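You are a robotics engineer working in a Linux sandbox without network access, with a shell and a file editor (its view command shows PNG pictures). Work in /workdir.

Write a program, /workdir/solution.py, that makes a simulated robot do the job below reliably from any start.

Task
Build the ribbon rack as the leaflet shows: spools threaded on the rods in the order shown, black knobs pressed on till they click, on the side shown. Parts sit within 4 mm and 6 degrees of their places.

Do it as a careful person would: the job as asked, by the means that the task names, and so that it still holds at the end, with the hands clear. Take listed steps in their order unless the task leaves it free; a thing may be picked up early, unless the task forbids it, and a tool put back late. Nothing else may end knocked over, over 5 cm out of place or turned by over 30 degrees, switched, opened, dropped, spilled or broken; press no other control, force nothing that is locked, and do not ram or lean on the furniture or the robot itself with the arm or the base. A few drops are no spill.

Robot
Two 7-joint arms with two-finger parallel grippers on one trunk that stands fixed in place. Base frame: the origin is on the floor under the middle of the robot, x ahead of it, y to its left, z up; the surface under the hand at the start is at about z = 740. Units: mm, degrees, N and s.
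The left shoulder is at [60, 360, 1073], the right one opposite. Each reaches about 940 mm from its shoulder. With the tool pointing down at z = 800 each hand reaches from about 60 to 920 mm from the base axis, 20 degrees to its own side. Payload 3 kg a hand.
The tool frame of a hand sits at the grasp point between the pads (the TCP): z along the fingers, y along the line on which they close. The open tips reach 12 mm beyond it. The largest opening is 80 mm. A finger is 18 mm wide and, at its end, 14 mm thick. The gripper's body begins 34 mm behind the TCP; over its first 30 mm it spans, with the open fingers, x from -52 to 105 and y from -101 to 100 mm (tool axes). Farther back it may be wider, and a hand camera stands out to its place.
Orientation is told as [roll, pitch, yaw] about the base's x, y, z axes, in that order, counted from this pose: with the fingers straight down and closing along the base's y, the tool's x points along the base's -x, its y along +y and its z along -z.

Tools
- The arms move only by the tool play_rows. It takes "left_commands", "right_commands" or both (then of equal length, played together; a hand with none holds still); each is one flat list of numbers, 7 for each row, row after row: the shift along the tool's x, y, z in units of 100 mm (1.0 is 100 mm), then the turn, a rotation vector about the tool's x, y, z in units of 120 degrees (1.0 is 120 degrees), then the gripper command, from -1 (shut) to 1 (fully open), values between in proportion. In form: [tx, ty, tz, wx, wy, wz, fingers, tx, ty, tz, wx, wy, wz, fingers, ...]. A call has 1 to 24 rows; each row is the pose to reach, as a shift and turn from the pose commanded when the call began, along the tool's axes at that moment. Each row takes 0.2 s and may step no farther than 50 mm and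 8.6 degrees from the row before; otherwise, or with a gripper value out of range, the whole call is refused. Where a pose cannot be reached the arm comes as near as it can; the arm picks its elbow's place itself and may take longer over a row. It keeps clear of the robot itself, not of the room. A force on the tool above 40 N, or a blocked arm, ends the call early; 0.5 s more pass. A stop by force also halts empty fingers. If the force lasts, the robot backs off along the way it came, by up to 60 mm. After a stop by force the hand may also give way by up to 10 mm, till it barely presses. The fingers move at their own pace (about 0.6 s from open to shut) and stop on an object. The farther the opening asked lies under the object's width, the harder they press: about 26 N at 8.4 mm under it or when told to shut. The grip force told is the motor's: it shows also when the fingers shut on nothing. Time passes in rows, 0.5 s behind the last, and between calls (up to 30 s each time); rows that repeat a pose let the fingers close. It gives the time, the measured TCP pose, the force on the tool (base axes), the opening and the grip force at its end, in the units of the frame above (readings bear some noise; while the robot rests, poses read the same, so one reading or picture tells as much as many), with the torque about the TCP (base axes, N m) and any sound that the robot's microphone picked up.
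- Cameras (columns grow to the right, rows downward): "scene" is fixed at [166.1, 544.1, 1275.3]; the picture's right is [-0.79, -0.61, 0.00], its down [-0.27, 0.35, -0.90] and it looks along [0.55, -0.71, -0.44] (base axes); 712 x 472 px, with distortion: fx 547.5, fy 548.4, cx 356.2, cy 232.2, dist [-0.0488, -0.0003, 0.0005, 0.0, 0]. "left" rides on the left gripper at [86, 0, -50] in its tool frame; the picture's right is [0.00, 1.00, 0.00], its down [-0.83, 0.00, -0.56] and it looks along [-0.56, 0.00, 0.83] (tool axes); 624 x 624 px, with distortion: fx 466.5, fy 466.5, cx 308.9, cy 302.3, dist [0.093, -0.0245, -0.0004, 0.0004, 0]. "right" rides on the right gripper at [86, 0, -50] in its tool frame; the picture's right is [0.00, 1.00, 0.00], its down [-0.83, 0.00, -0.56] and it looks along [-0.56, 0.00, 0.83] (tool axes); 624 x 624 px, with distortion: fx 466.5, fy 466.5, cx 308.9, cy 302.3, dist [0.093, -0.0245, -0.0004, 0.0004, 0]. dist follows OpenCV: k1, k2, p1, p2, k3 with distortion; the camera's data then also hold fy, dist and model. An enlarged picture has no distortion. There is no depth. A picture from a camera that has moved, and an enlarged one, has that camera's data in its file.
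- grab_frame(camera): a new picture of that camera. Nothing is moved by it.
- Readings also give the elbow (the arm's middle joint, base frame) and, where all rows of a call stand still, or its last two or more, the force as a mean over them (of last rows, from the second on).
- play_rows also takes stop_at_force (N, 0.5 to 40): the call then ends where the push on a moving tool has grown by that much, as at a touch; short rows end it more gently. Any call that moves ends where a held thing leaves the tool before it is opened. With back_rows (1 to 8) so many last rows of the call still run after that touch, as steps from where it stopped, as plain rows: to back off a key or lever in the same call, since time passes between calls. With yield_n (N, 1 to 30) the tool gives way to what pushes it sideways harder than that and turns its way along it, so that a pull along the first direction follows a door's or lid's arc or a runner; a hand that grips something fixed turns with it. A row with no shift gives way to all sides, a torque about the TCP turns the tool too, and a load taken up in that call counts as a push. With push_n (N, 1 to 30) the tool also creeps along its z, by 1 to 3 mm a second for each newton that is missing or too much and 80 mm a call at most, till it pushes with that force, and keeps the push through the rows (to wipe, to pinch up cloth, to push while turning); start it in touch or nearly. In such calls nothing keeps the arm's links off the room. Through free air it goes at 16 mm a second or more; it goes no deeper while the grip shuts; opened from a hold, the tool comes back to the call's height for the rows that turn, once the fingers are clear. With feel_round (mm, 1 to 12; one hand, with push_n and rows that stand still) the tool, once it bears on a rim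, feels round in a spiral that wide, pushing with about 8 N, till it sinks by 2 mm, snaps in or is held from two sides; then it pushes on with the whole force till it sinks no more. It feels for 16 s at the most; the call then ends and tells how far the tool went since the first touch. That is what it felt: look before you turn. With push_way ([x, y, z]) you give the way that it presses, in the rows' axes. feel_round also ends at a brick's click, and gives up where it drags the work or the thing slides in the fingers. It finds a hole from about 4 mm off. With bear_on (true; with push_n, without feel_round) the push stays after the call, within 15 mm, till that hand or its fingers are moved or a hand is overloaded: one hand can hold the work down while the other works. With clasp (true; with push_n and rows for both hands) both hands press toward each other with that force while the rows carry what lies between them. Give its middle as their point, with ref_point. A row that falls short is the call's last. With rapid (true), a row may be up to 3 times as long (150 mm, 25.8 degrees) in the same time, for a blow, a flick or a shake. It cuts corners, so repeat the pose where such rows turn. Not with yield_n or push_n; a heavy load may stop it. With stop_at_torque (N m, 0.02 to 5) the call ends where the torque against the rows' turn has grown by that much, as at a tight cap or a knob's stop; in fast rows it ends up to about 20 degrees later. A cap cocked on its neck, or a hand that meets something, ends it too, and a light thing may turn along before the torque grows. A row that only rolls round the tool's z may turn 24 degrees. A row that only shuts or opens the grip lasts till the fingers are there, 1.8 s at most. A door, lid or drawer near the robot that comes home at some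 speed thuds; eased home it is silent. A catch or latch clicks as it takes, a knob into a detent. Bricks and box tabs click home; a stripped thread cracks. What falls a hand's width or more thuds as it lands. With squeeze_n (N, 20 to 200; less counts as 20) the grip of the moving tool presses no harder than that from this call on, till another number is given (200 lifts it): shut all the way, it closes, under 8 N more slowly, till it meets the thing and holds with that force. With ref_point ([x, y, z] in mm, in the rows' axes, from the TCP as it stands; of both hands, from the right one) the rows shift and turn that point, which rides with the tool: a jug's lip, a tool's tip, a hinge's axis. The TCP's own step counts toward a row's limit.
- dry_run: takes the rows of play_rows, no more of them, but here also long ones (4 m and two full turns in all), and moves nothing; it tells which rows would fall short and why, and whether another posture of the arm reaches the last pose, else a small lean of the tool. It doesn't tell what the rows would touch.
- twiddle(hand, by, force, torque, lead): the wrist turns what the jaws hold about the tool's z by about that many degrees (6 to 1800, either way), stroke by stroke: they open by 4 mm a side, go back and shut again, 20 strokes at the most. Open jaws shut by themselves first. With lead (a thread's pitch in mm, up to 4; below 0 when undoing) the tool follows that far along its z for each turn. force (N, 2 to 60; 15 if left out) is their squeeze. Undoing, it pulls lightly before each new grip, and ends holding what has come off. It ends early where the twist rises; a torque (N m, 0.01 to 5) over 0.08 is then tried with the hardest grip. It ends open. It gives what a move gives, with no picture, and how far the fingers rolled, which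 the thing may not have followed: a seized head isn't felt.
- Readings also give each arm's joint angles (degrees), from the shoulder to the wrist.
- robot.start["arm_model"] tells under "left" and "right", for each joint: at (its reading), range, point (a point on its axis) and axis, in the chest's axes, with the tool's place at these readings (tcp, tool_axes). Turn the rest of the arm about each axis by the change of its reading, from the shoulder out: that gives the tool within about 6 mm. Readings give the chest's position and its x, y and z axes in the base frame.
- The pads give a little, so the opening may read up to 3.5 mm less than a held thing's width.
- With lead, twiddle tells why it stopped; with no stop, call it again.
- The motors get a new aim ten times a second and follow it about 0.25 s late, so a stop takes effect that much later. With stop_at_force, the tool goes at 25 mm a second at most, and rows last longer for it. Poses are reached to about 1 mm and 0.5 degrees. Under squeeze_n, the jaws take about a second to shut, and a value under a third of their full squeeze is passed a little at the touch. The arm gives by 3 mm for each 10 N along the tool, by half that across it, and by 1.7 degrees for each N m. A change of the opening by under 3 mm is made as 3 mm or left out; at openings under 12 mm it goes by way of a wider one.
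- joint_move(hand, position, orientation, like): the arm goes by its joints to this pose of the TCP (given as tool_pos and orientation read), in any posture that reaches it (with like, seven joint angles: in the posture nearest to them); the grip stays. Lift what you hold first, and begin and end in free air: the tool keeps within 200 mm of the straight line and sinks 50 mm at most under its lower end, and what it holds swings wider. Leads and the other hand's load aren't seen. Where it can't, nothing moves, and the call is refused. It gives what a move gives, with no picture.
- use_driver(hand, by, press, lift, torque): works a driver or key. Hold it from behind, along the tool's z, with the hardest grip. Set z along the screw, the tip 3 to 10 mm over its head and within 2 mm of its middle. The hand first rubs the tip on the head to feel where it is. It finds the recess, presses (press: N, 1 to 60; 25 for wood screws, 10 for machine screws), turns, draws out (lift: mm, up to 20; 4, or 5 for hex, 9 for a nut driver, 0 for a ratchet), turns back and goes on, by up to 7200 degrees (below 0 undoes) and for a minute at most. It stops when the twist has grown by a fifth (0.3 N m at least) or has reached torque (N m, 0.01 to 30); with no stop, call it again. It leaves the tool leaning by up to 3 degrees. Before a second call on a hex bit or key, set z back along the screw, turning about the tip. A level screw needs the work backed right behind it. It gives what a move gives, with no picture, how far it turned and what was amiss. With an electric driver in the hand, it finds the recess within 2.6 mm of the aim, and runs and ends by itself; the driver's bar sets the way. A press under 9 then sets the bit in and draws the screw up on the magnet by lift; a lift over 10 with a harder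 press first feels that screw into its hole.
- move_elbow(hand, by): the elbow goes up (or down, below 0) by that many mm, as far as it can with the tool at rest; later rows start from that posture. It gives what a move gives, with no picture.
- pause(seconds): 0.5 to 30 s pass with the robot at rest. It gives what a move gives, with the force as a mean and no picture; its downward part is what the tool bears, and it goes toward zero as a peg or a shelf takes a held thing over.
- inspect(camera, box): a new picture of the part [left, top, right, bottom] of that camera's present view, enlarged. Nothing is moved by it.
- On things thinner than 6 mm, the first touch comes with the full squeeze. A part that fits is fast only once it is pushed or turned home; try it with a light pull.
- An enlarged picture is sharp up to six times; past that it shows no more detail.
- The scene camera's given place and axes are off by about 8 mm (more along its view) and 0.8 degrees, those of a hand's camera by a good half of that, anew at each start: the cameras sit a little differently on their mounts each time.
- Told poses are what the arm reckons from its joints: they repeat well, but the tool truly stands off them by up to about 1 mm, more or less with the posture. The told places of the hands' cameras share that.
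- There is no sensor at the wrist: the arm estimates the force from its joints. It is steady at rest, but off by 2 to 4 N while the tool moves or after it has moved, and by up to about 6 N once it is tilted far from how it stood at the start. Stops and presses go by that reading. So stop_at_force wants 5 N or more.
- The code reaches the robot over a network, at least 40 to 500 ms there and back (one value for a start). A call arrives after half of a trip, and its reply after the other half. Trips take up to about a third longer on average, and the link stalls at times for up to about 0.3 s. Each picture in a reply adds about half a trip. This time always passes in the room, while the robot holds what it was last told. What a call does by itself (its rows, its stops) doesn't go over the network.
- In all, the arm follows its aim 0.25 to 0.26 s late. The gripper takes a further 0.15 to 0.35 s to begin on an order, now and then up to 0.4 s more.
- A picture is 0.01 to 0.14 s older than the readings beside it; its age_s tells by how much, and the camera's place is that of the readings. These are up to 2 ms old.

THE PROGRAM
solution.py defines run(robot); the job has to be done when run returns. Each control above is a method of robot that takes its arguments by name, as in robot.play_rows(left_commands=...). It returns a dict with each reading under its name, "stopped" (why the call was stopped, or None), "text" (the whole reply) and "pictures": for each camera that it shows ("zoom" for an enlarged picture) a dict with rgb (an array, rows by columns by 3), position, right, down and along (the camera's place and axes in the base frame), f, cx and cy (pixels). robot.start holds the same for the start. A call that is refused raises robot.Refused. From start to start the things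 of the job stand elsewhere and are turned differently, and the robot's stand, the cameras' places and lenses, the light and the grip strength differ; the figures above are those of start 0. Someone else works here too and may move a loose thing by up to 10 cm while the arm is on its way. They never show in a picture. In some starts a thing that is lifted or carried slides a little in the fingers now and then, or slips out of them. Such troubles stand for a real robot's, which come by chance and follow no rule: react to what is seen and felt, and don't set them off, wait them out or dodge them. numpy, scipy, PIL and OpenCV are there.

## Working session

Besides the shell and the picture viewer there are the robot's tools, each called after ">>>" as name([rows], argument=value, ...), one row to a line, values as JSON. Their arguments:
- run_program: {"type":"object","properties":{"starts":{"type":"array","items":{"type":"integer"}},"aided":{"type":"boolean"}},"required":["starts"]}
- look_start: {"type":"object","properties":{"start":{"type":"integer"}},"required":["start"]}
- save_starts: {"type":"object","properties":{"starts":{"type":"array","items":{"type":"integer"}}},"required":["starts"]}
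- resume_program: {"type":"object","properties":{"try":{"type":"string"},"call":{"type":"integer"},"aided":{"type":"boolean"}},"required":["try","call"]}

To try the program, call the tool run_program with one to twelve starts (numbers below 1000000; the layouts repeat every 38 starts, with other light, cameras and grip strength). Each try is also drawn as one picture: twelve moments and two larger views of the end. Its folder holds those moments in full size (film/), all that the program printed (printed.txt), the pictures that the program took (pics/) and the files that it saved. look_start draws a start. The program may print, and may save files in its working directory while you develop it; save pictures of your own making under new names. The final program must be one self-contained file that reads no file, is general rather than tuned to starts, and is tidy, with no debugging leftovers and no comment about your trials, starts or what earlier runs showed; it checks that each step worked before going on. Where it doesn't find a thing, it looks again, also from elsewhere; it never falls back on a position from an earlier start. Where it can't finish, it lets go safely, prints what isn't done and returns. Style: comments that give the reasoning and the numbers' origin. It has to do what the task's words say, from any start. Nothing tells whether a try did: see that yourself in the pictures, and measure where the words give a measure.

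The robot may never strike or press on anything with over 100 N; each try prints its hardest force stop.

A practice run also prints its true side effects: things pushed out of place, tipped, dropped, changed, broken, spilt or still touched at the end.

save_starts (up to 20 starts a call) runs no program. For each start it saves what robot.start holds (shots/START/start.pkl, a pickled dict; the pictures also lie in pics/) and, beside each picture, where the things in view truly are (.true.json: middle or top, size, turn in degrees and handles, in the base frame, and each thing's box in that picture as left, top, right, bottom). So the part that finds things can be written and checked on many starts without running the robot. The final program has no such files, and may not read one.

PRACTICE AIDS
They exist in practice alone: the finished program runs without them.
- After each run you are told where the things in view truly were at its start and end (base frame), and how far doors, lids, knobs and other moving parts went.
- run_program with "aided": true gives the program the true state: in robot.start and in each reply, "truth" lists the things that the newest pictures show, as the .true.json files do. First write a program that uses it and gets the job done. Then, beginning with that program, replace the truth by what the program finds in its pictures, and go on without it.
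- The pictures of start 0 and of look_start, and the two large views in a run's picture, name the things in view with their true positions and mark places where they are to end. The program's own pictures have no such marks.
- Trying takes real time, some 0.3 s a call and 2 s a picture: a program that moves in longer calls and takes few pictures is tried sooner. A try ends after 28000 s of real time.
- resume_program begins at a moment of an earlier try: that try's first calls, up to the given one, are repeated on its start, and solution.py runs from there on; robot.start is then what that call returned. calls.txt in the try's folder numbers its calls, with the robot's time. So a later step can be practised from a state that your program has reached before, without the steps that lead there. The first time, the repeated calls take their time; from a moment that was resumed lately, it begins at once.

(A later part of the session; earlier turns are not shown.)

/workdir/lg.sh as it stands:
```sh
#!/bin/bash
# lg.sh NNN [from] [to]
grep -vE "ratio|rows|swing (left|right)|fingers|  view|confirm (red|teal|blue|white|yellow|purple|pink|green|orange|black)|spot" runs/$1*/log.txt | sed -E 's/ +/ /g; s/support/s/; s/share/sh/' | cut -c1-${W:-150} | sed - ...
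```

>>> run_program(starts=[0,2,3,5,6,7], aided=true)

```text
start 0: the program ran to its end; ended at 703 s after 365 calls; force stops 0; side effects: none; picture: runs/024_start0/film.png
truly, at the start (base frame, mm): ribbon rack base middle [759.0, -122.0, 758.0], turned 97.0 degrees; notched rack side middle [795.0, -2.0, 811.0], turned -90.0 degrees; cross rail middle [800.0, 50.0, 759.0], turned -2.0 degrees; ribbon rod middle [615.0, -30.0, 822.0], turned -90.0 degrees; small red ribbon spool middle [721.0, -493.0, 759.0], turned 163.0 degrees; small orange ribbon spool middle [551.0, 91.0, 757.0], turned 91.0 degrees; small yellow ribbon spool middle [654.0, -353.0, 759.0], turned -94.0 degrees; small green ribbon spool middle [655.0, 59.0, 759.0], turned -24.0 degrees; small teal ribbon spool middle [856.0, -398.0, 759.0], turned -90.0 degrees; notched rack side middle [795.0, -278.0, 811.0], turned -90.0 degrees; cross rail middle [800.0, -330.0, 759.0], turned 2.0 degrees; ribbon rod middle [615.0, -250.0, 822.0], turned -90.0 degrees; small blue ribbon spool middle [856.0, 118.0, 759.0], turned -90.0 degrees; small purple ribbon spool middle [636.0, -494.0, 759.0], turned 74.0 degrees; small pink ribbon spool middle [600.0, 177.0, 759.0], turned 119.0 degrees; small white ribbon spool middle [815.0, -480.0, 759.0], turned -90.0 degrees
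truly, at the end (base frame, mm): ribbon rack base middle [746.0, -139.0, 758.0], turned 91.0 degrees; notched rack side middle [746.0, -77.0, 815.0], turned -89.0 degrees; cross rail middle [670.0, -140.0, 794.0], turned -90.0 degrees; ribbon rod middle [725.0, -16.0, 803.0], turned 61.0 degrees; small red ribbon spool middle [721.0, -493.0, 759.0], turned 163.0 degrees; small orange ribbon spool middle [551.0, 91.0, 757.0], turned 91.0 degrees; small yellow ribbon spool middle [654.0, -353.0, 759.0], turned -94.0 degrees; small green ribbon spool middle [655.0, 59.0, 759.0], turned -24.0 degrees; small teal ribbon spool middle [856.0, -398.0, 759.0], turned -90.0 degrees; notched rack side middle [747.0, -201.0, 815.0], turned -89.0 degrees; ribbon rod middle [615.0, -250.0, 822.0], turned -91.0 degrees; small blue ribbon spool middle [732.0, 7.0, 784.0], turned -28.0 degrees; small purple ribbon spool middle [728.0, -8.0, 796.0], turned -30.0 degrees; small pink ribbon spool middle [724.0, -23.0, 808.0], turned -23.0 degrees; small white ribbon spool middle [718.0, -38.0, 821.0], turned 124.0 degrees; small black ribbon spool middle [713.0, -52.0, 835.0], turned -31.0 degrees
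Trouble: the knob does not go on the rod.
Trouble: the knob does not go on the rod.
Trouble: the loaded rod has slipped out of the right hand.
Trouble: the loaded rod is not where it was.
Trouble: the loaded rod is not where it was.
Trouble: the loaded rod is not where it was.
Trouble: the loaded rod is not where it was.
Trouble: the loaded rod is not where it was.
Not done: laying the upper rod in, the red spool, the orange spool, the yellow spool, the green spool, the teal spool, setting the lower knob on, pressing the lower knob home, laying the lower rod in.

start 2: the program ran to its end; ended at 681 s after 331 calls; force stops 2, the hardest at 47 N; side effects: ribbon black spool is still touched; ribbon knob is still touched; picture: runs/024_start2/film.png
truly, at the start (base frame, mm): ribbon rack base middle [765.0, -43.0, 758.0], turned -89.0 degrees; notched rack side middle [788.0, 95.0, 811.0], turned -89.0 degrees; cross rail middle [793.0, 147.0, 759.0], turned -1.0 degrees; ribbon rod middle [609.0, 65.0, 822.0], turned -89.0 degrees; small red ribbon spool middle [760.0, -301.0, 759.0], turned -89.0 degrees; small orange ribbon spool middle [715.0, 222.0, 759.0], turned 9.0 degrees; small yellow ribbon spool middle [633.0, -276.0, 759.0], turned 94.0 degrees; small green ribbon spool middle [610.0, 184.0, 759.0], turned 49.0 degrees; small teal ribbon spool middle [854.0, -300.0, 759.0], turned -89.0 degrees; notched rack side middle [792.0, -181.0, 811.0], turned -89.0 degrees; cross rail middle [797.0, -233.0, 759.0], turned 3.0 degrees; ribbon rod middle [611.0, -155.0, 822.0], turned -89.0 degrees; small blue ribbon spool middle [848.0, 216.0, 759.0], turned -89.0 degrees; small purple ribbon spool middle [650.0, -360.0, 759.0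], turned 175.0 degrees; small pink ribbon spool middle [620.0, 286.0, 759.0], turned 92.0 degrees; small white ribbon spool middle [738.0, -389.0, 759.0], turned 124.0 degrees
truly, at the end (base frame, mm): ribbon rack base middle [742.0, -42.0, 758.0], turned -90.0 degrees; notched rack side middle [743.0, 21.0, 816.0], turned -90.0 degrees; cross rail middle [666.0, -40.0, 794.0], turned -90.0 degrees; ribbon rod middle [761.0, -127.0, 899.0], turned 50.0 degrees; small red ribbon spool middle [760.0, -301.0, 759.0], turned -89.0 degrees; small orange ribbon spool middle [706.0, 159.0, 759.0], turned -22.0 degrees; small yellow ribbon spool middle [633.0, -275.0, 759.0], turned 94.0 degrees; small green ribbon spool middle [610.0, 184.0, 759.0], turned 49.0 degrees; small teal ribbon spool middle [854.0, -300.0, 759.0], turned -89.0 degrees; notched rack side middle [742.0, -101.0, 816.0], turned -90.0 degrees; cross rail middle [819.0, -58.0, 838.0], turned 88.0 degrees; ribbon rod middle [611.0, -155.0, 822.0], turned -89.0 degrees; small blue ribbon spool middle [755.0, -122.0, 871.0], turned -166.0 degrees; small purple ribbon spool middle [759.0, -125.0, 891.0], turned 2.0 degrees; small pink ribbon spool middle [762.0, -127.0, 911.0], turned -62.0 degrees; small white ribbon spool middle [765.0, -130.0, 930.0], turned -94.0 degrees
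Trouble: the blue does not lie as it seemed to.
Trouble: as it lies in the fingers, the loaded rod cannot reach its place.
Trouble: as it lies in the fingers, the loaded rod cannot reach its place.
Trouble: as it lies in the fingers, the loaded rod cannot reach its place.
Trouble: as it lies in the fingers, the loaded rod cannot reach its place.
Trouble: the right arm was stopped: stopped (right hand): the force on the tool passed its limit at 46 N (the readings are from after the stop); the commanded pose is now the measured one.
Trouble: the right arm was stopped: stopped (right hand): the force on the tool passed its limit at 47 N (the readings are from after the stop); the commanded pose is now the measured one.
Not done: laying the upper rod in, the red spool, the orange spool, the yellow spool, the green spool, the teal spool, setting the lower knob on, pressing the lower knob home, laying the lower rod in.
Trouble: no free way for the right arm.
Trouble: no free way for the right arm.
Trouble: no free way for the right arm.
Trouble: no free way for the right arm.
Trouble: no free way for the right arm.
Trouble: no free way for the right arm.
Not done: taking the hands away.

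start 3: the program ran to its end; ended at 493 s after 239 calls; force stops 0; side effects: none; picture: runs/024_start3/film.png
truly, at the start (base frame, mm): ribbon rack base middle [770.0, -90.0, 758.0], turned -90.0 degrees; notched rack side middle [795.0, 48.0, 811.0], turned -90.0 degrees; cross rail middle [800.0, 100.0, 759.0], turned -2.0 degrees; ribbon rod middle [615.0, 20.0, 822.0], turned -90.0 degrees; small red ribbon spool middle [762.0, -348.0, 759.0], turned -90.0 degrees; small orange ribbon spool middle [574.0, 186.0, 759.0], turned -93.0 degrees; small yellow ribbon spool middle [621.0, -351.0, 759.0], turned -36.0 degrees; small green ribbon spool middle [545.0, -2.0, 756.0], turned 173.0 degrees; small teal ribbon spool middle [639.0, -443.0, 759.0], turned -167.0 degrees; notched rack side middle [795.0, -228.0, 811.0], turned -90.0 degrees; cross rail middle [835.0, -290.0, 759.0], turned 177.0 degrees; ribbon rod middle [615.0, -200.0, 822.0], turned -90.0 degrees; small blue ribbon spool middle [856.0, 168.0, 759.0], turned -90.0 degrees; small purple ribbon spool middle [720.0, -430.0, 759.0], turned -90.0 degrees; small pink ribbon spool middle [764.0, 206.0, 759.0], turned -92.0 degrees; small white ribbon spool middle [849.0, -437.0, 759.0], turned 153.0 degrees
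truly, at the end (base frame, mm): ribbon rack base middle [748.0, -90.0, 758.0], turned -90.0 degrees; notched rack side middle [749.0, -28.0, 815.0], turned -90.0 degrees; cross rail middle [824.0, -91.0, 874.0], turned 89.0 degrees; ribbon rod middle [615.0, 20.0, 822.0], turned -90.0 degrees; small red ribbon spool middle [762.0, -348.0, 759.0], turned -90.0 degrees; small orange ribbon spool middle [574.0, 186.0, 759.0], turned -93.0 degrees; small yellow ribbon spool middle [621.0, -351.0, 759.0], turned -36.0 degrees; small green ribbon spool middle [545.0, -2.0, 756.0], turned 173.0 degrees; small teal ribbon spool middle [639.0, -443.0, 759.0], turned -167.0 degrees; notched rack side middle [747.0, -152.0, 815.0], turned -90.0 degrees; cross rail middle [835.0, -290.0, 759.0], turned 177.0 degrees; ribbon rod middle [615.0, -200.0, 822.0], turned -90.0 degrees; small blue ribbon spool middle [856.0, 168.0, 759.0], turned -90.0 degrees; small purple ribbon spool middle [720.0, -430.0, 759.0], turned -90.0 degrees; small pink ribbon spool middle [764.0, 206.0, 759.0], turned -92.0 degrees; small white ribbon spool middle [849.0, -437.0, 759.0], turned 153.0 degrees
Trouble: the side does not go into its slot.
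Trouble: the side does not go into its slot.
Trouble: no grip takes the rail to its place.
Trouble: no grip takes the rail to its place.
Trouble: no grip takes the rail to its place.
Trouble: no grip takes the rail to its place.
Trouble: no grip takes the rail to its place.
Trouble: no grip takes the rail to its place.
Not done: the front rail, the blue spool, the purple spool, the pink spool, the white spool, the black spool, setting the upper knob on, pressing the upper knob home, laying the upper rod in, the red spool, the orange spool, the yellow spool, the green spool, the teal spool, setting the lower knob on, pressing the lower knob home, laying the lower rod in.

start 5: the program ran to its end; ended at 824 s after 431 calls; force stops 0; side effects: none; picture: runs/024_start5/film.png
truly, at the start (base frame, mm): ribbon rack base middle [774.0, -35.0, 758.0], turned -89.0 degrees; notched rack side middle [797.0, 104.0, 811.0], turned -89.0 degrees; cross rail middle [802.0, 156.0, 759.0], turned -1.0 degrees; ribbon rod middle [618.0, 73.0, 822.0], turned -89.0 degrees; small red ribbon spool middle [738.0, -296.0, 759.0], turned 67.0 degrees; small orange ribbon spool middle [763.0, 223.0, 759.0], turned -89.0 degrees; small yellow ribbon spool middle [634.0, -317.0, 759.0], turned 65.0 degrees; small green ribbon spool middle [572.0, 194.0, 759.0], turned -75.0 degrees; small teal ribbon spool middle [821.0, -288.0, 759.0], turned -96.0 degrees; notched rack side middle [801.0, -172.0, 811.0], turned -89.0 degrees; cross rail middle [807.0, -224.0, 759.0], turned 3.0 degrees; ribbon rod middle [621.0, -147.0, 822.0], turned -89.0 degrees; small blue ribbon spool middle [857.0, 224.0, 759.0], turned -89.0 degrees; small purple ribbon spool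 middle [728.0, -375.0, 759.0], turned -89.0 degrees; small pink ribbon spool middle [637.0, 300.0, 759.0], turned -11.0 degrees; small white ribbon spool middle [823.0, -374.0, 759.0], turned -89.0 degrees
truly, at the end (base frame, mm): ribbon rack base middle [751.0, -35.0, 758.0], turned -89.0 degrees; notched rack side middle [751.0, 27.0, 815.0], turned -89.0 degrees; cross rail middle [675.0, -35.0, 794.0], turned -90.0 degrees; ribbon rod middle [781.0, -26.0, 848.0], turned 0.0 degrees; small red ribbon spool middle [621.0, -147.0, 790.0], turned 67.0 degrees; small orange ribbon spool middle [621.0, -147.0, 810.0], turned -33.0 degrees; small yellow ribbon spool middle [621.0, -147.0, 830.0], turned 38.0 degrees; small green ribbon spool middle [621.0, -147.0, 850.0], turned -45.0 degrees; small teal ribbon spool middle [621.0, -147.0, 870.0], turned -141.0 degrees; notched rack side middle [751.0, -97.0, 815.0], turned -89.0 degrees; cross rail middle [827.0, -34.0, 874.0], turned 90.0 degrees; ribbon rod middle [621.0, -147.0, 822.0], turned -89.0 degrees; small blue ribbon spool middle [781.0, 6.0, 846.0], turned 180.0 degrees; small purple ribbon spool middle [781.0, -14.0, 846.0], turned -180.0 degrees; small pink ribbon spool middle [781.0, -34.0, 846.0], turned 180.0 degrees; small white ribbon spool middle [781.0, -54.0, 846.0], turned 0.0 degrees
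Trouble: the knob is not where it was.
Trouble: the yellow has slipped out of the right hand.
Trouble: no grip takes the knob to its place.
Trouble: no grip takes the knob to its place.
Trouble: no grip takes the knob to its place.
Trouble: no grip takes the knob to its place.
Trouble: no grip takes the knob to its place.
Trouble: no grip takes the knob to its place.
Not done: setting the lower knob on, pressing the lower knob home, laying the lower rod in.

start 6: the program ran to its end; ended at 1216 s after 553 calls; force stops 0; side effects: none; picture: runs/024_start6/film.png
truly, at the start (base frame, mm): ribbon rack base middle [720.0, 10.0, 758.0], turned -90.0 degrees; notched rack side middle [745.0, 148.0, 811.0], turned -90.0 degrees; cross rail middle [639.0, 183.0, 759.0], turned 1.0 degrees; ribbon rod middle [565.0, 120.0, 822.0], turned -90.0 degrees; small red ribbon spool middle [742.0, -249.0, 759.0], turned -22.0 degrees; small orange ribbon spool middle [491.0, 217.0, 755.0], turned -170.0 degrees; small yellow ribbon spool middle [598.0, -170.0, 759.0], turned 14.0 degrees; small green ribbon spool middle [615.0, 255.0, 759.0], turned -90.0 degrees; small teal ribbon spool middle [589.0, -314.0, 759.0], turned -1.0 degrees; notched rack side middle [745.0, -128.0, 811.0], turned -90.0 degrees; cross rail middle [750.0, -180.0, 759.0], turned 2.0 degrees; ribbon rod middle [565.0, -100.0, 822.0], turned -90.0 degrees; small blue ribbon spool middle [806.0, 268.0, 759.0], turned -90.0 degrees; small purple ribbon spool middle [670.0, -330.0, 759.0], turned -90.0 degrees; small pink ribbon spool middle [558.0, 350.0, 759.0], turned 38.0 degrees; small white ribbon spool middle [765.0, -330.0, 759.0], turned -90.0 degrees
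truly, at the end (base frame, mm): ribbon rack base middle [698.0, 10.0, 758.0], turned -91.0 degrees; notched rack side middle [699.0, 72.0, 815.0], turned -91.0 degrees; cross rail middle [622.0, 10.0, 794.0], turned -91.0 degrees; ribbon rod middle [728.0, 21.0, 848.0], turned -1.0 degrees; small red ribbon spool middle [565.0, -101.0, 790.0], turned -36.0 degrees; small orange ribbon spool middle [566.0, -100.0, 810.0], turned -136.0 degrees; small yellow ribbon spool middle [564.0, -100.0, 830.0], turned 50.0 degrees; small green ribbon spool middle [565.0, -101.0, 850.0], turned -92.0 degrees; small teal ribbon spool middle [565.0, -100.0, 870.0], turned -84.0 degrees; notched rack side middle [698.0, -52.0, 815.0], turned -91.0 degrees; cross rail middle [774.0, 10.0, 874.0], turned 89.0 degrees; ribbon rod middle [565.0, -100.0, 822.0], turned -90.0 degrees; small blue ribbon spool middle [729.0, 53.0, 846.0], turned 179.0 degrees; small purple ribbon spool middle [729.0, 33.0, 846.0], turned 179.0 degrees; small pink ribbon spool middle [728.0, 13.0, 846.0], turned 179.0 degrees; small white ribbon spool middle [728.0, -7.0, 846.0], turned -1.0 degrees
Trouble: the white has slipped out of the right hand.
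Trouble: no white is to be seen.
Trouble: no white is to be seen.
Trouble: the teal has slipped out of the right hand.
Trouble: no grip takes the knob to its place.
Trouble: no grip takes the knob to its place.
Trouble: no grip takes the knob to its place.
Trouble: no grip takes the knob to its place.
Trouble: no grip takes the knob to its place.
Trouble: no grip takes the knob to its place.
Not done: setting the lower knob on, pressing the lower knob home, laying the lower rod in.

start 7: the program ran to its end; ended at 612 s after 374 calls; force stops 0; side effects: none; picture: runs/024_start7/film.png
truly, at the start (base frame, mm): ribbon rack base middle [725.0, 13.0, 758.0], turned -90.0 degrees; notched rack side middle [750.0, 151.0, 811.0], turned -90.0 degrees; cross rail middle [755.0, 203.0, 759.0], turned -2.0 degrees; ribbon rod middle [570.0, 123.0, 822.0], turned -90.0 degrees; small red ribbon spool middle [704.0, -241.0, 759.0], turned -139.0 degrees; small orange ribbon spool middle [717.0, 271.0, 759.0], turned -90.0 degrees; small yellow ribbon spool middle [589.0, -248.0, 759.0], turned 28.0 degrees; small green ribbon spool middle [505.0, 145.0, 757.0], turned -82.0 degrees; small teal ribbon spool middle [810.0, -245.0, 759.0], turned -90.0 degrees; notched rack side middle [749.0, -125.0, 811.0], turned -90.0 degrees; cross rail middle [754.0, -177.0, 759.0], turned 2.0 degrees; ribbon rod middle [569.0, -97.0, 822.0], turned -90.0 degrees; small blue ribbon spool middle [811.0, 271.0, 759.0], turned -90.0 degrees; small purple ribbon spool middle [674.0, -327.0, 759.0], turned -90.0 degrees; small pink ribbon spool middle [583.0, 328.0, 759.0], turned 30.0 degrees; small white ribbon spool middle [769.0, -327.0, 759.0], turned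 -90.0 degrees
truly, at the end (base frame, mm): ribbon rack base middle [704.0, 9.0, 758.0], turned -92.0 degrees; notched rack side middle [706.0, 67.0, 829.0], turned -94.0 degrees; cross rail middle [780.0, 2.0, 882.0], turned -92.0 degrees; ribbon rod middle [734.0, 15.0, 857.0], turned -5.0 degrees; small red ribbon spool middle [704.0, -241.0, 759.0], turned -139.0 degrees; small orange ribbon spool middle [717.0, 271.0, 759.0], turned -90.0 degrees; small yellow ribbon spool middle [589.0, -248.0, 759.0], turned 28.0 degrees; small green ribbon spool middle [505.0, 145.0, 757.0], turned -82.0 degrees; small teal ribbon spool middle [810.0, -245.0, 759.0], turned -90.0 degrees; notched rack side middle [702.0, -55.0, 816.0], turned -92.0 degrees; cross rail middle [628.0, 8.0, 802.0], turned 88.0 degrees; ribbon rod middle [569.0, -97.0, 822.0], turned -90.0 degrees; small blue ribbon spool middle [735.0, 44.0, 859.0], turned 9.0 degrees; small purple ribbon spool middle [735.0, 24.0, 856.0], turned 8.0 degrees; small pink ribbon spool middle [734.0, 4.0, 854.0], turned -7.0 degrees; small white ribbon spool middle [733.0, -17.0, 851.0], turned 166.0 degrees
Trouble: as it lies in the fingers, the loaded rod cannot reach its place.
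Trouble: as it lies in the fingers, the loaded rod cannot reach its place.
Trouble: as it lies in the fingers, the loaded rod cannot reach its place.
Trouble: as it lies in the fingers, the loaded rod cannot reach its place.
Trouble: the loaded rod has not gone home.
Trouble: the loaded rod has not gone home.
Not done: laying the upper rod in, the red spool, the orange spool, the yellow spool, the green spool, the teal spool, setting the lower knob on, pressing the lower knob home, laying the lower rod in.
```

```bash
cd /workdir && ls runs | tail -8 && W=170 ./lg.sh 024_start0 1 400 | grep -nE "CHECKPOINT|TROUBLE|ONTO knob|PRESS|ROD|FIT|loaded|SIDE|RAIL|WATCH|SLIDE" | cut -c1-190
```

```text
023_start0
023_start1
024_start0
024_start2
024_start3
024_start5
024_start6
024_start7
34:CHECKPOINT 1 call 45 t 95.3 clock 152
44:SIDE left 0 (0, -6, 0) 0.0
45:SLIDE None [ 0.8 0.2 1.2 0.4 -0. -0.1]
48:FIT side 0.8 0.2 [-0. -0.6 0.3 0.2 0.1 0.2] [('rack side', [795.0, -2.0, 811.0], -90.0, 0), ('rack side', [747.0, -201.0, 815.0], -90.0, 0)]
49:CHECKPOINT 2 call 69 t 135.8 clock 238
59:SIDE left 0 (0, -6, 0) 0.7
62:FIT side 0.6 0.5 [0.5 0. 0.3 0.2 0. 0.5] [('rack side', [745.0, -76.0, 815.0], -89.0, 0), ('rack side', [746.0, -201.0, 815.0], -89.0, 0)]
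63:CHECKPOINT 3 call 91 t 174.0 clock 312
74:RAIL left (0, 0) -0.0
77:FIT rail 0.7 2.0 [ 0. -0.1 0.6 -2. -0.1 0.1] [('ross rail', [800.0, 50.0, 759.0], -2.0, 0), ('ross rail', [822.0, -138.0, 874.0], 91.0, 0)]
78:CHECKPOINT 4 call 113 t 211.8 clock 366
88:RAIL left (0, 0) 0.5
91:FIT rail 1.4 1.4 [1.3 0.2 0.1 1.4 0.1 0.1] [('ross rail', [670.0, -140.0, 794.0], -89.0, 0), ('ross rail', [822.0, -137.0, 874.0], 91.0, 0)]
92:CHECKPOINT 5 call 137 t 254.9 clock 426
99:CHECKPOINT 6 call 154 t 288.8 clock 468
106:CHECKPOINT 7 call 174 t 332.5 clock 520
114:CHECKPOINT 8 call 194 t 372.3 clock 571
121:CHECKPOINT 9 call 212 t 410.4 clock 620
128:CHECKPOINT 10 call 230 t 444.6 clock 663
138:ONTO knob (0, 0) 11.1
142:ONTO knob (0, 0) 11.1
143:ONTO knob (2.5, 0) 11.0
144:ONTO knob (-2.5, 0) 11.0
145:ONTO knob (0, 2.5) 11.0
146:ONTO knob (0, -2.5) 11.0
147:TROUBLE the knob does not go on the rod
151:ONTO knob (0, 0) 11.1
155:ONTO knob (0, 0) 11.2
156:ONTO knob (2.5, 0) 11.2
157:ONTO knob (-2.5, 0) 11.3
158:ONTO knob (0, 2.5) 11.0
159:ONTO knob (0, -2.5) 11.0
160:TROUBLE the knob does not go on the rod
171:ONTO knob (0, 0) 12.0
174:ONTO knob (0, 0) 2.0
176:CHECKPOINT 11 call 321 t 589.2 clock 965
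177:PRESS -0.3383834486874093 [-1.7 -0.1 24.9] ['snap']
178:CHECKPOINT 12 call 327 t 606.0 clock 997
180:pick loaded rod right cost 2.3 [ -0. -3. 169. -94. 94. 49.] 38 tool z [-0.58 0.58 -0.57] t 606.0
181: confirm loaded rod s 0.79 sh 0.64 True moved [ 0.1 -0.3 0.2 0.3 0.3 0. ] at [616.9 -31.3 832.9]
182: confirm loaded rod s 0.87 sh 0.63 True moved [ 0.5 2.4 -0.1 0.8 -0.2 0. ] at [616.1 -30.2 832.8]
183: hold loaded rod s 0.79 sh 0.6 moved [-0.14 -0.55 0.23 -0. 0.3 0.03]
184:TROUBLE the loaded rod has slipped out of the right hand
186:pick loaded rod right cost 2.3 [ -0. -3. 169. -94. 94. 49.] 38 tool z [-0.57 0.61 -0.56] t 637.3
187: confirm loaded rod s 0.54 sh 0.62 False moved [-2.2 -0.8 -2.2 -1.1 0.2 -0. ] at [614.4 -31.2 865.5]
188:TROUBLE the loaded rod is not where it was
190:pick loaded rod right cost 2.3 [ -0. -3. 169. -94. 94. 49.] 38 tool z [-0.57 0.61 -0.56] t 653.3
191: confirm loaded rod s 0.5 sh 0.65 False moved [ 0.5 -0.5 -2.1 -0.3 -0.7 0. ] at [616. -30.9 865.6]
192:TROUBLE the loaded rod is not where it was
194:pick loaded rod right cost 2.3 [ -0. -3. 169. -94. 94. 49.] 38 tool z [-0.57 0.61 -0.56] t 663.8
195: confirm loaded rod s 0.53 sh 0.64 False moved [-0.9 -0. -2.1 -0.4 -0.2 -0. ] at [615.1 -31. 865.6]
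196:TROUBLE the loaded rod is not where it was
198:pick loaded rod right cost 2.3 [ -0. -3. 169. -94. 94. 49.] 38 tool z [-0.57 0.61 -0.56] t 674.2
199: confirm loaded rod s 0.53 sh 0.64 False moved [-2.7 0.5 -2.1 -0.5 0.4 0. ] at [613.9 -31.1 865.6]
200:TROUBLE the loaded rod is not where it was
202:pick loaded rod right cost 2.3 [ -0. -3. 169. -94. 94. 49.] 38 tool z [-0.57 0.61 -0.56] t 684.4
203: confirm loaded rod s 0.49 sh 0.65 False moved [ 0.8 -1. -2.1 -0.4 -0.8 0. ] at [616.4 -31.1 865.6]
204:TROUBLE the loaded rod is not where it was
```

View /workdir/runs/024_start5/film.png

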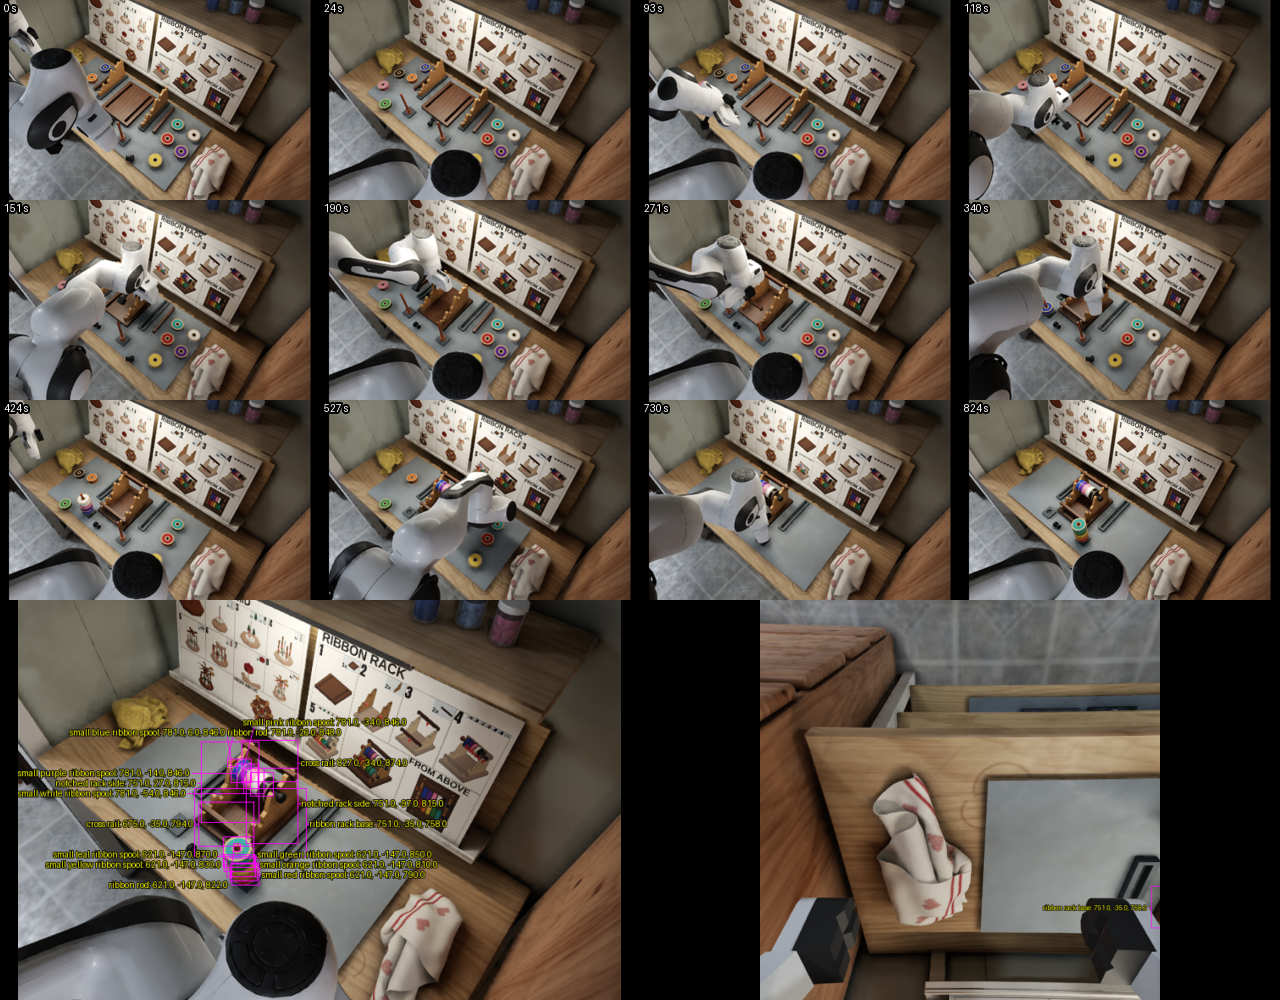

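```bash
cd /workdir && for s in 2 7; do echo == $s; W=200 ./lg.sh 024_start$s 1 600 | grep -E "CHECKPOINT|TROUBLE|ONTO knob|PRESS|ROD|FIT|loaded|SIDE|RAIL|WATCH|SLIDE|aside" | sed -E 's/\[\(.*//' | cut -c1-150; done
```

```text
== 2
CHECKPOINT 1 call 28 t 44.5 clock 82
SIDE left 0 (0, -6, 0) 0.7
SLIDE None [ 1.1 0.1 0.9 -0.1 -0.2 -0.4]
FIT side 1.2 0.2 [-0.4 -0.7 0.6 0.2 0. 0.2] 
CHECKPOINT 2 call 51 t 94.0 clock 171
SIDE left 0 (0, -6, 0) 1.3
FIT side 1.9 0.6 [ 0.3 -1.4 0.7 0.3 -0. 0.6] 
CHECKPOINT 3 call 77 t 137.5 clock 239
RAIL left (0, 0) 0.4
FIT rail 1.6 2.4 [-1.3 -1.1 -0.7 -2.4 -0.1 -0.1] 
CHECKPOINT 4 call 102 t 185.6 clock 305
RAIL left (0, 0) 0.7
FIT rail 2.9 1.8 [ 1.4 2.1 -1.8 1.8 0.1 -0. ] 
CHECKPOINT 5 call 126 t 226.9 clock 358
TROUBLE the blue does not lie as it seemed to
CHECKPOINT 6 call 150 t 271.2 clock 410
CHECKPOINT 7 call 170 t 313.0 clock 453
CHECKPOINT 8 call 188 t 347.6 clock 496
CHECKPOINT 9 call 207 t 384.5 clock 542
CHECKPOINT 10 call 226 t 419.1 clock 583
ONTO knob (0, 0) 2.2
CHECKPOINT 11 call 244 t 450.9 clock 630
PRESS 0.7198539158262065 [-1.5 -0.4 27.1] ['snap']
CHECKPOINT 12 call 250 t 466.7 clock 661
pick loaded rod right cost 2.4 [ -0. -3. 169. -94. 94. 49.] 38 tool z [-0.58 0.58 -0.57] t 392.2
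 confirm loaded rod s 0.7 sh 0.65 True moved [ 2.8 1.6 1.6 0.9 -0.5 -0. ] at [609.7 65.4 833.2]
 confirm loaded rod s 0.8 sh 0.62 True moved [-2.6 0.3 -0.8 -0.4 1.1 0. ] at [608.4 65.4 832.5]
 hold loaded rod s 0.71 sh 0.68 moved [-0.15 -0.29 -0.64 0.38 -1.53 -0.5 ]
 hold loaded rod s 0.63 sh 0.64 moved [-0.69 0.31 0.49 0.09 -0.22 -0.13]
 confirm loaded rod s 0.71 sh 0.62 True moved [ 0.5 -2.8 -1.7 -2.1 0.6 -0. ] at [685.6 295.6 775.6]
pick loaded rod right cost 4.0 [ -0. -3. 170. -107. 107. 34.] 38 tool z [ 0.84 -0.01 -0.55] t 521.3
 confirm loaded rod s 0.66 sh 0.83 True moved [-2.2 -0.1 -0.4 0. 0.6 0. ] at [686. 294.3 775.7]
 confirm loaded rod s 0.72 sh 0.88 True moved [ 0.3 -0. -0.1 -0. -0.1 -0. ] at [686.1 294.5 775.7]
 hold loaded rod s 0.79 sh 0.82 moved [-0.96 -0.1 0.53 0.15 -2.35 -0.09]
 hold loaded rod s 0.81 sh 0.82 moved [-0.1 0.42 0.19 -0.03 -0.33 -0. ]
 confirm loaded rod s 0.76 sh 0.88 True moved [ 1.2 -0.8 -1.1 -1.2 -0.7 0. ] at [659.6 294.1 774.2]
pick loaded rod right cost 3.7 [ -0. -3. 170. -107. 107. 34.] 38 tool z [ 0.83 0. -0.56] t 553.2
 confirm loaded rod s 0.72 sh 0.83 True moved [ 1.4 0.4 0. 0.1 -0.6 0. ] at [659.5 294.6 774. ]
 confirm loaded rod s 0.7 sh 0.88 True moved [ 0.6 -0.5 0.5 -0. -0.3 -0. ] at [659. 294.8 774.4]
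 hold loaded rod s 0.43 sh 0.82 moved [ 0.39 -0.36 2.44 0.09 -4.54 -0.04]
 hold loaded rod s 0.73 sh 0.86 moved [ 1.11 -0.3 0.95 -0.16 -15.64 0.09]
TROUBLE the right arm was stopped: stopped (right hand): the force on the tool passed its limit at 46 N (the readings are from after the stop); the co
TROUBLE the right arm was stopped: stopped (right hand): the force on the tool passed its limit at 47 N (the readings are from after the stop); the co
TROUBLE no free way for the right arm
TROUBLE no free way for the right arm
TROUBLE no free way for the right arm
TROUBLE no free way for the right arm
TROUBLE no free way for the right arm
TROUBLE no free way for the right arm
== 7
CHECKPOINT 1 call 33 t 47.0 clock 101
SIDE left 0 (0, -6, 0) 0.7
SLIDE None [ 1.6 0.3 1.3 -0.1 -0.4 -0.6]
FIT side 1.3 0.2 [-0.5 -0.8 0.5 0.2 0.1 0.1] 
CHECKPOINT 2 call 60 t 105.1 clock 192
SIDE left 0 (0, -6, 0) 1.1
FIT side 1.3 0.6 [ 0.6 -0.9 -0.2 0.2 -0.1 0.6] 
CHECKPOINT 3 call 86 t 144.6 clock 259
RAIL left (0, 0) 1.7
FIT rail 1.9 3.1 [1.7 0.8 0.7 3. 0.2 0.3] 
CHECKPOINT 4 call 110 t 181.7 clock 314
RAIL left (0, 0) -0.8
FIT rail 2.1 1.4 [-1.6 -1.5 -0.6 -1.4 -0.3 0.6] 
CHECKPOINT 5 call 134 t 217.7 clock 361
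CHECKPOINT 6 call 158 t 252.9 clock 418
CHECKPOINT 7 call 178 t 286.4 clock 460
CHECKPOINT 8 call 197 t 318.2 clock 504
CHECKPOINT 9 call 216 t 351.4 clock 546
aside black 12 8.51
CHECKPOINT 10 call 256 t 428.4 clock 648
ONTO knob (0, 0) 3.6
CHECKPOINT 11 call 277 t 461.8 clock 701
PRESS 0.1950689754260111 [-1.2 0.8 26.9] ['snap']
CHECKPOINT 12 call 284 t 477.8 clock 734
pick loaded rod right cost 2.4 [ -0. -3. 169. -94. 94. 49.] 38 tool z [-0.58 0.58 -0.57] t 372.5
 confirm loaded rod s 0.83 sh 0.64 True moved [ 0.8 2.6 0.2 1.1 -0.3 0. ] at [569.8 123.1 832.3]
 confirm loaded rod s 0.73 sh 0.62 True moved [-0.7 2.9 -0.4 0.8 0.2 -0. ] at [568.3 124.1 832. ]
 hold loaded rod s 0.66 sh 0.6 moved [-0.11 0.49 -0.45 0.01 0.04 -0.04]
 hold loaded rod s 0.43 sh 0.7 moved [ 4.81 0.04 -0.76 -0.11 -1.94 0.14]
 hold loaded rod s 0.57 sh 0.68 moved [ -5.22 0.59 3.37 0.2 -11.86 -0.26]
 confirm loaded rod s 0.9 sh 0.79 True moved [ 0.7 1.1 -0.3 -0.4 0.7 0. ] at [571. 298.8 774.5]
pick loaded rod right cost 2.5 [ -0. -3. 169. -94. 94. 49.] 38 tool z [ 0.01 0.58 -0.82] t 521.6
 confirm loaded rod s 0.89 sh 0.63 True moved [ 0. 0.4 -0.3 0.1 0.1 0. ] at [570.8 299.1 774.3]
 confirm loaded rod s 0.86 sh 0.62 True moved [ 0.4 -1. 0.7 0. -0.3 -0. ] at [570.9 298.5 775.3]
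 hold loaded rod s 0.95 sh 0.62 moved [-0.31 -0.13 -0. -0.03 -3.71 0.05]
 hold loaded rod s 0.94 sh 0.67 moved [ 0.45 -0.04 0.05 -0.12 -3.88 0.13]
 confirm loaded rod s 0.88 sh 0.71 True moved [ 0.6 0.4 -0.5 -0.5 -0.3 0. ] at [572. 299. 774.2]
pick loaded rod right cost 2.5 [ -0. -3. 169. -94. 94. 49.] 38 tool z [-0. 0.58 -0.81] t 547.8
 confirm loaded rod s 0.9 sh 0.63 True moved [ 0.4 0.2 -0. -0.3 -0.1 -0. ] at [571.8 299. 773.7]
 confirm loaded rod s 0.92 sh 0.62 True moved [-0.9 0.1 0.5 0.3 0.3 -0. ] at [572.3 298.5 774. ]
 hold loaded rod s 0.56 sh 0.58 moved [-0.4 -0.02 1.38 0.06 2.22 -0.1 ]
 hold loaded rod s 0.51 sh 0.6 moved [ 1.58 -0.16 -0.03 -0.11 1.69 0.2 ]
ROD left 45.1 None
 hold loaded rod s 0.84 sh 0.6 moved [-0.03 -0.15 -0.61 -0.15 -4.98 0.22]
ROD left 22.4 None
 hold loaded rod s 0.92 sh 0.61 moved [-1.21 -0.15 0.09 -0.05 -2.55 0.07]
ROD left -3.3 None
 confirm loaded rod s 0.79 sh 0.77 True moved [-0.4 -0.3 -0.5 0.7 -0. -0. ] at [735.5 8.6 845.9]
FIT loaded rod 3.5 0.9 [-3.6 1. 2.5 0.3 0.8 0.3] 
TROUBLE the loaded rod has not gone home
pick loaded rod right cost 4.0 [ -0. -3. 169. -94. 94. 49.] 38 tool z [ 0.02 0.56 -0.83] t 580.5
 confirm loaded rod s 0.88 sh 0.6 True moved [ 2.1 2.1 0.2 -0.2 -0.8 0. ] at [734.6 8.5 843.5]
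 confirm loaded rod s 0.89 sh 0.61 True moved [-1. 1. 0.4 0.7 0.3 0. ] at [735.2 8.1 843.6]
 hold loaded rod s 0.77 sh 0.66 moved [ 1.04 0.28 0.48 0.02 -6. -0.04]
 hold loaded rod s 0.55 sh 0.71 moved [ 0.55 -0.13 1.83 -0.03 -2.84 0.04]
ROD left 45.5 None
 hold loaded rod s 0.56 sh 0.72 moved [ 0.07 0.14 -0.08 -0.28 -0.44 0.28]
ROD left 23.5 None
 hold loaded rod s 0.9 sh 0.76 moved [-0.14 0. -2.49 -0.33 -4.31 0.3 ]
ROD left -3.6 None
 confirm loaded rod s 0.65 sh 0.87 True moved [ 2.5 -7.5 5.9 -2.7 -1.3 -0. ] at [733.5 3.7 848. ]
FIT loaded rod 7.3 3.0 [ 0.5 -4.3 7.3 -2.8 -0.9 -0. ] 
TROUBLE the loaded rod has not gone home
```

```bash
cd /workdir && for s in 5 6; do echo == $s; W=200 ./lg.sh 024_start$s 1 600 | grep -E "TROUBLE|ONTO knob|PRESS|ROD|FIT|loaded|SIDE|RAIL|WATCH|SLIDE|aside|found knob|hold knob|pick knob" | sed -E 's/\[\(.*//' | cut -c1-150; done
```

```text
== 5
 found knob [ 577.2 -232.1 760.7] 129.6
 found knob [630.1 -53.3 765. ] 82.1
aside knob 12 3.8
pick knob left cost 3.8 [ 0. 3. 2. 24. -24. 88.] 40 tool z [ 0.48 -0.13 -0.87] t 24.1
 found knob [644. -50.2 760.7] 15.7
TROUBLE the knob is not where it was
aside knob 12 2.88
pick knob right cost 2.9 [ 0. 2. 8. 69. -69. 69.] 40 tool z [-0.04 -0.01 -1. ] t 86.8
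 hold knob s 0.95 sh 0.66 moved [-0.57 -0.45 0.18 0.01 2.45 0.06]
 hold knob s 0.93 sh 0.66 moved [ 0.07 -0.02 -0.03 -0. 0.32 -0.01]
SIDE left 0 (0, -6, 0) 0.0
SLIDE None [ 1.6 0.3 1. -0. -0.3 -0.5]
FIT side 1.2 0.2 [-0.4 -0.6 0.7 0.2 0. 0.2] 
SIDE left 0 (0, -6, 0) 0.8
FIT side 1.5 0.7 [ 0.3 -1.2 0.1 0.2 -0.1 0.7] 
RAIL left (0, 0) 0.5
FIT rail 1.2 1.6 [-1.2 -0. 0.1 -1.6 -0. 0.3] 
RAIL left (0, 0) 0.3
FIT rail 1.8 1.9 [ 1.2 1.1 -0.9 1.9 0.2 -0. ] 
pick knob right cost 1.0 [ 0. 4. 6. 54. -54. 78.] 40 tool z [-0.2 0.23 -0.95] t 421.4
 hold knob s 1.0 sh 0.69 moved [-0.87 -0.28 1.1 0.02 2.64 -0.01]
 hold knob s 0.97 sh 0.69 moved [-0.05 0. 0. -0.01 -0.03 0.04]
ONTO knob (0, 0) 3.0
PRESS 0.5242525234565392 [ 0.3 -1.3 19.3] ['snap']
pick loaded rod right cost 2.4 [ -0. -3. 169. -94. 94. 49.] 38 tool z [-0.41 0.71 -0.58] t 495.0
 confirm loaded rod s 0.87 sh 0.64 True moved [-0.3 -0.5 0.2 -0.3 -0. 0. ] at [618.6 73.4 831.8]
 confirm loaded rod s 0.84 sh 0.66 True moved [-0. 2.2 0.6 1.2 -0.1 -0. ] at [618.2 73.6 832.3]
 hold loaded rod s 0.75 sh 0.62 moved [-0.31 -0.02 0.01 0.06 -0.04 -0.08]
 hold loaded rod s 0.48 sh 0.66 moved [ 1.8 -0.02 3.46 -0.05 -0.28 0.07]
 hold loaded rod s 0.52 sh 0.73 moved [ -3.25 -0.19 3.93 0.68 -14.24 -0.55]
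ROD left 45.4 None
 hold loaded rod s 0.78 sh 0.8 moved [ 3.1 0.18 -1.35 0.21 -7.58 -0.16]
ROD left 23.4 None
 hold loaded rod s 0.79 sh 0.84 moved [ 0.18 0.49 -0.01 -0.21 -2. 0.1 ]
ROD left -4.2 None
 confirm loaded rod s 0.81 sh 0.78 True moved [-2.4 -1.9 -1.7 0.3 0.8 -0. ] at [782.2 -34.3 846.6]
FIT loaded rod 1.8 0.9 [-2.6 1.6 0.2 0.3 0.8 0.1] 
TROUBLE the yellow has slipped out of the right hand
aside knob 12 inf
TROUBLE no grip takes the knob to its place
aside knob 12 inf
TROUBLE no grip takes the knob to its place
aside knob 12 inf
TROUBLE no grip takes the knob to its place
aside knob 12 inf
TROUBLE no grip takes the knob to its place
aside knob 12 inf
TROUBLE no grip takes the knob to its place
aside knob 12 inf
TROUBLE no grip takes the knob to its place
== 6
 found knob [579. -60.9 760.7] -162.8
 found knob [517.6 -36. 760.7] -48.8
aside knob 12 inf
SIDE left 0 (0, -6, 0) 0.7
SLIDE None [ 1.1 -0. 0.9 0.1 -0.3 -0.3]
FIT side 1.4 0.3 [-0.6 -0.7 0.8 0.3 0. 0.3] 
SIDE left 0 (0, -6, 0) 0.9
FIT side 0.7 0.3 [ 0.4 -0.2 0.4 0.1 0. 0.3] 
RAIL left (0, 0) -0.3
FIT rail 0.7 1.9 [-0.1 -0.2 0.7 -1.9 0.1 -0.2] 
aside rail 12 10.93
RAIL left (0, 0) 7.3
RAIL left (0, 0) 7.3
RAIL left (0, 2) 1.5
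FIT rail 1.5 1.5 [ 1.4 0.6 0.1 1.5 0. -0.1] 
TROUBLE the white has slipped out of the right hand
TROUBLE no white is to be seen
TROUBLE no white is to be seen
pick knob right cost 0.9 [ 0. 4. 6. 47. -47. 81.] 40 tool z [ 0.31 -0.35 -0.89] t 646.4
 hold knob s 0.98 sh 0.75 moved [-1.09 0.23 0.53 0.03 2.21 -0.08]
 hold knob s 0.96 sh 0.75 moved [-0.01 0.01 0.03 -0. 0.3 -0. ]
ONTO knob (0, 0) 12.0
 hold knob s 0.97 sh 0.75 moved [ 0.01 -0. -0.01 -0. -0. 0. ]
ONTO knob (0, 0) 12.2
ONTO knob (2.5, 0) 11.9
ONTO knob (-2.5, 0) 2.2
PRESS 0.49514542452482146 [-3. -0.5 23.3] ['snap']
pick loaded rod right cost 2.4 [ -0. -3. 169. -94. 94. 49.] 38 tool z [-0.58 0.58 -0.58] t 749.2
 confirm loaded rod s 0.82 sh 0.65 True moved [-1.6 -1. -0.1 -0.5 0.4 -0. ] at [565.7 118.7 831.7]
 confirm loaded rod s 0.87 sh 0.65 True moved [ 1.2 2.7 0.4 1.3 -0.4 -0. ] at [565.5 119.7 832. ]
 hold loaded rod s 0.76 sh 0.61 moved [-0.07 0.51 -0.33 -0.14 -0.73 0.18]
 hold loaded rod s 0.83 sh 0.61 moved [-0.9 0.55 0.9 -0. 0.31 -0.01]
ROD left 45.8 None
 hold loaded rod s 0.82 sh 0.61 moved [ 0. 0.02 0.08 0.05 -0.22 -0.08]
ROD left 24.0 None
 hold loaded rod s 0.82 sh 0.61 moved [-0.01 0.04 0.05 0.19 -0.12 -0.28]
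ROD left 0.6 stopped in row 11 (right hand): the force on the tool changed by as much as was asked; the commanded pose now lies on the row's line, as 
 confirm loaded rod s 0.75 sh 0.78 True moved [-0.8 0.8 -0.5 0.1 0.4 0. ] at [728.8 11.3 846.6]
FIT loaded rod 0.5 0.5 [-0.7 -0.1 -0.5 0.1 0.5 -0.1] 
TROUBLE the teal has slipped out of the right hand
aside knob 12 inf
TROUBLE no grip takes the knob to its place
aside knob 12 inf
TROUBLE no grip takes the knob to its place
aside knob 12 inf
TROUBLE no grip takes the knob to its place
aside knob 12 inf
TROUBLE no grip takes the knob to its place
aside knob 12 inf
TROUBLE no grip takes the knob to its place
aside knob 12 inf
TROUBLE no grip takes the knob to its place
```

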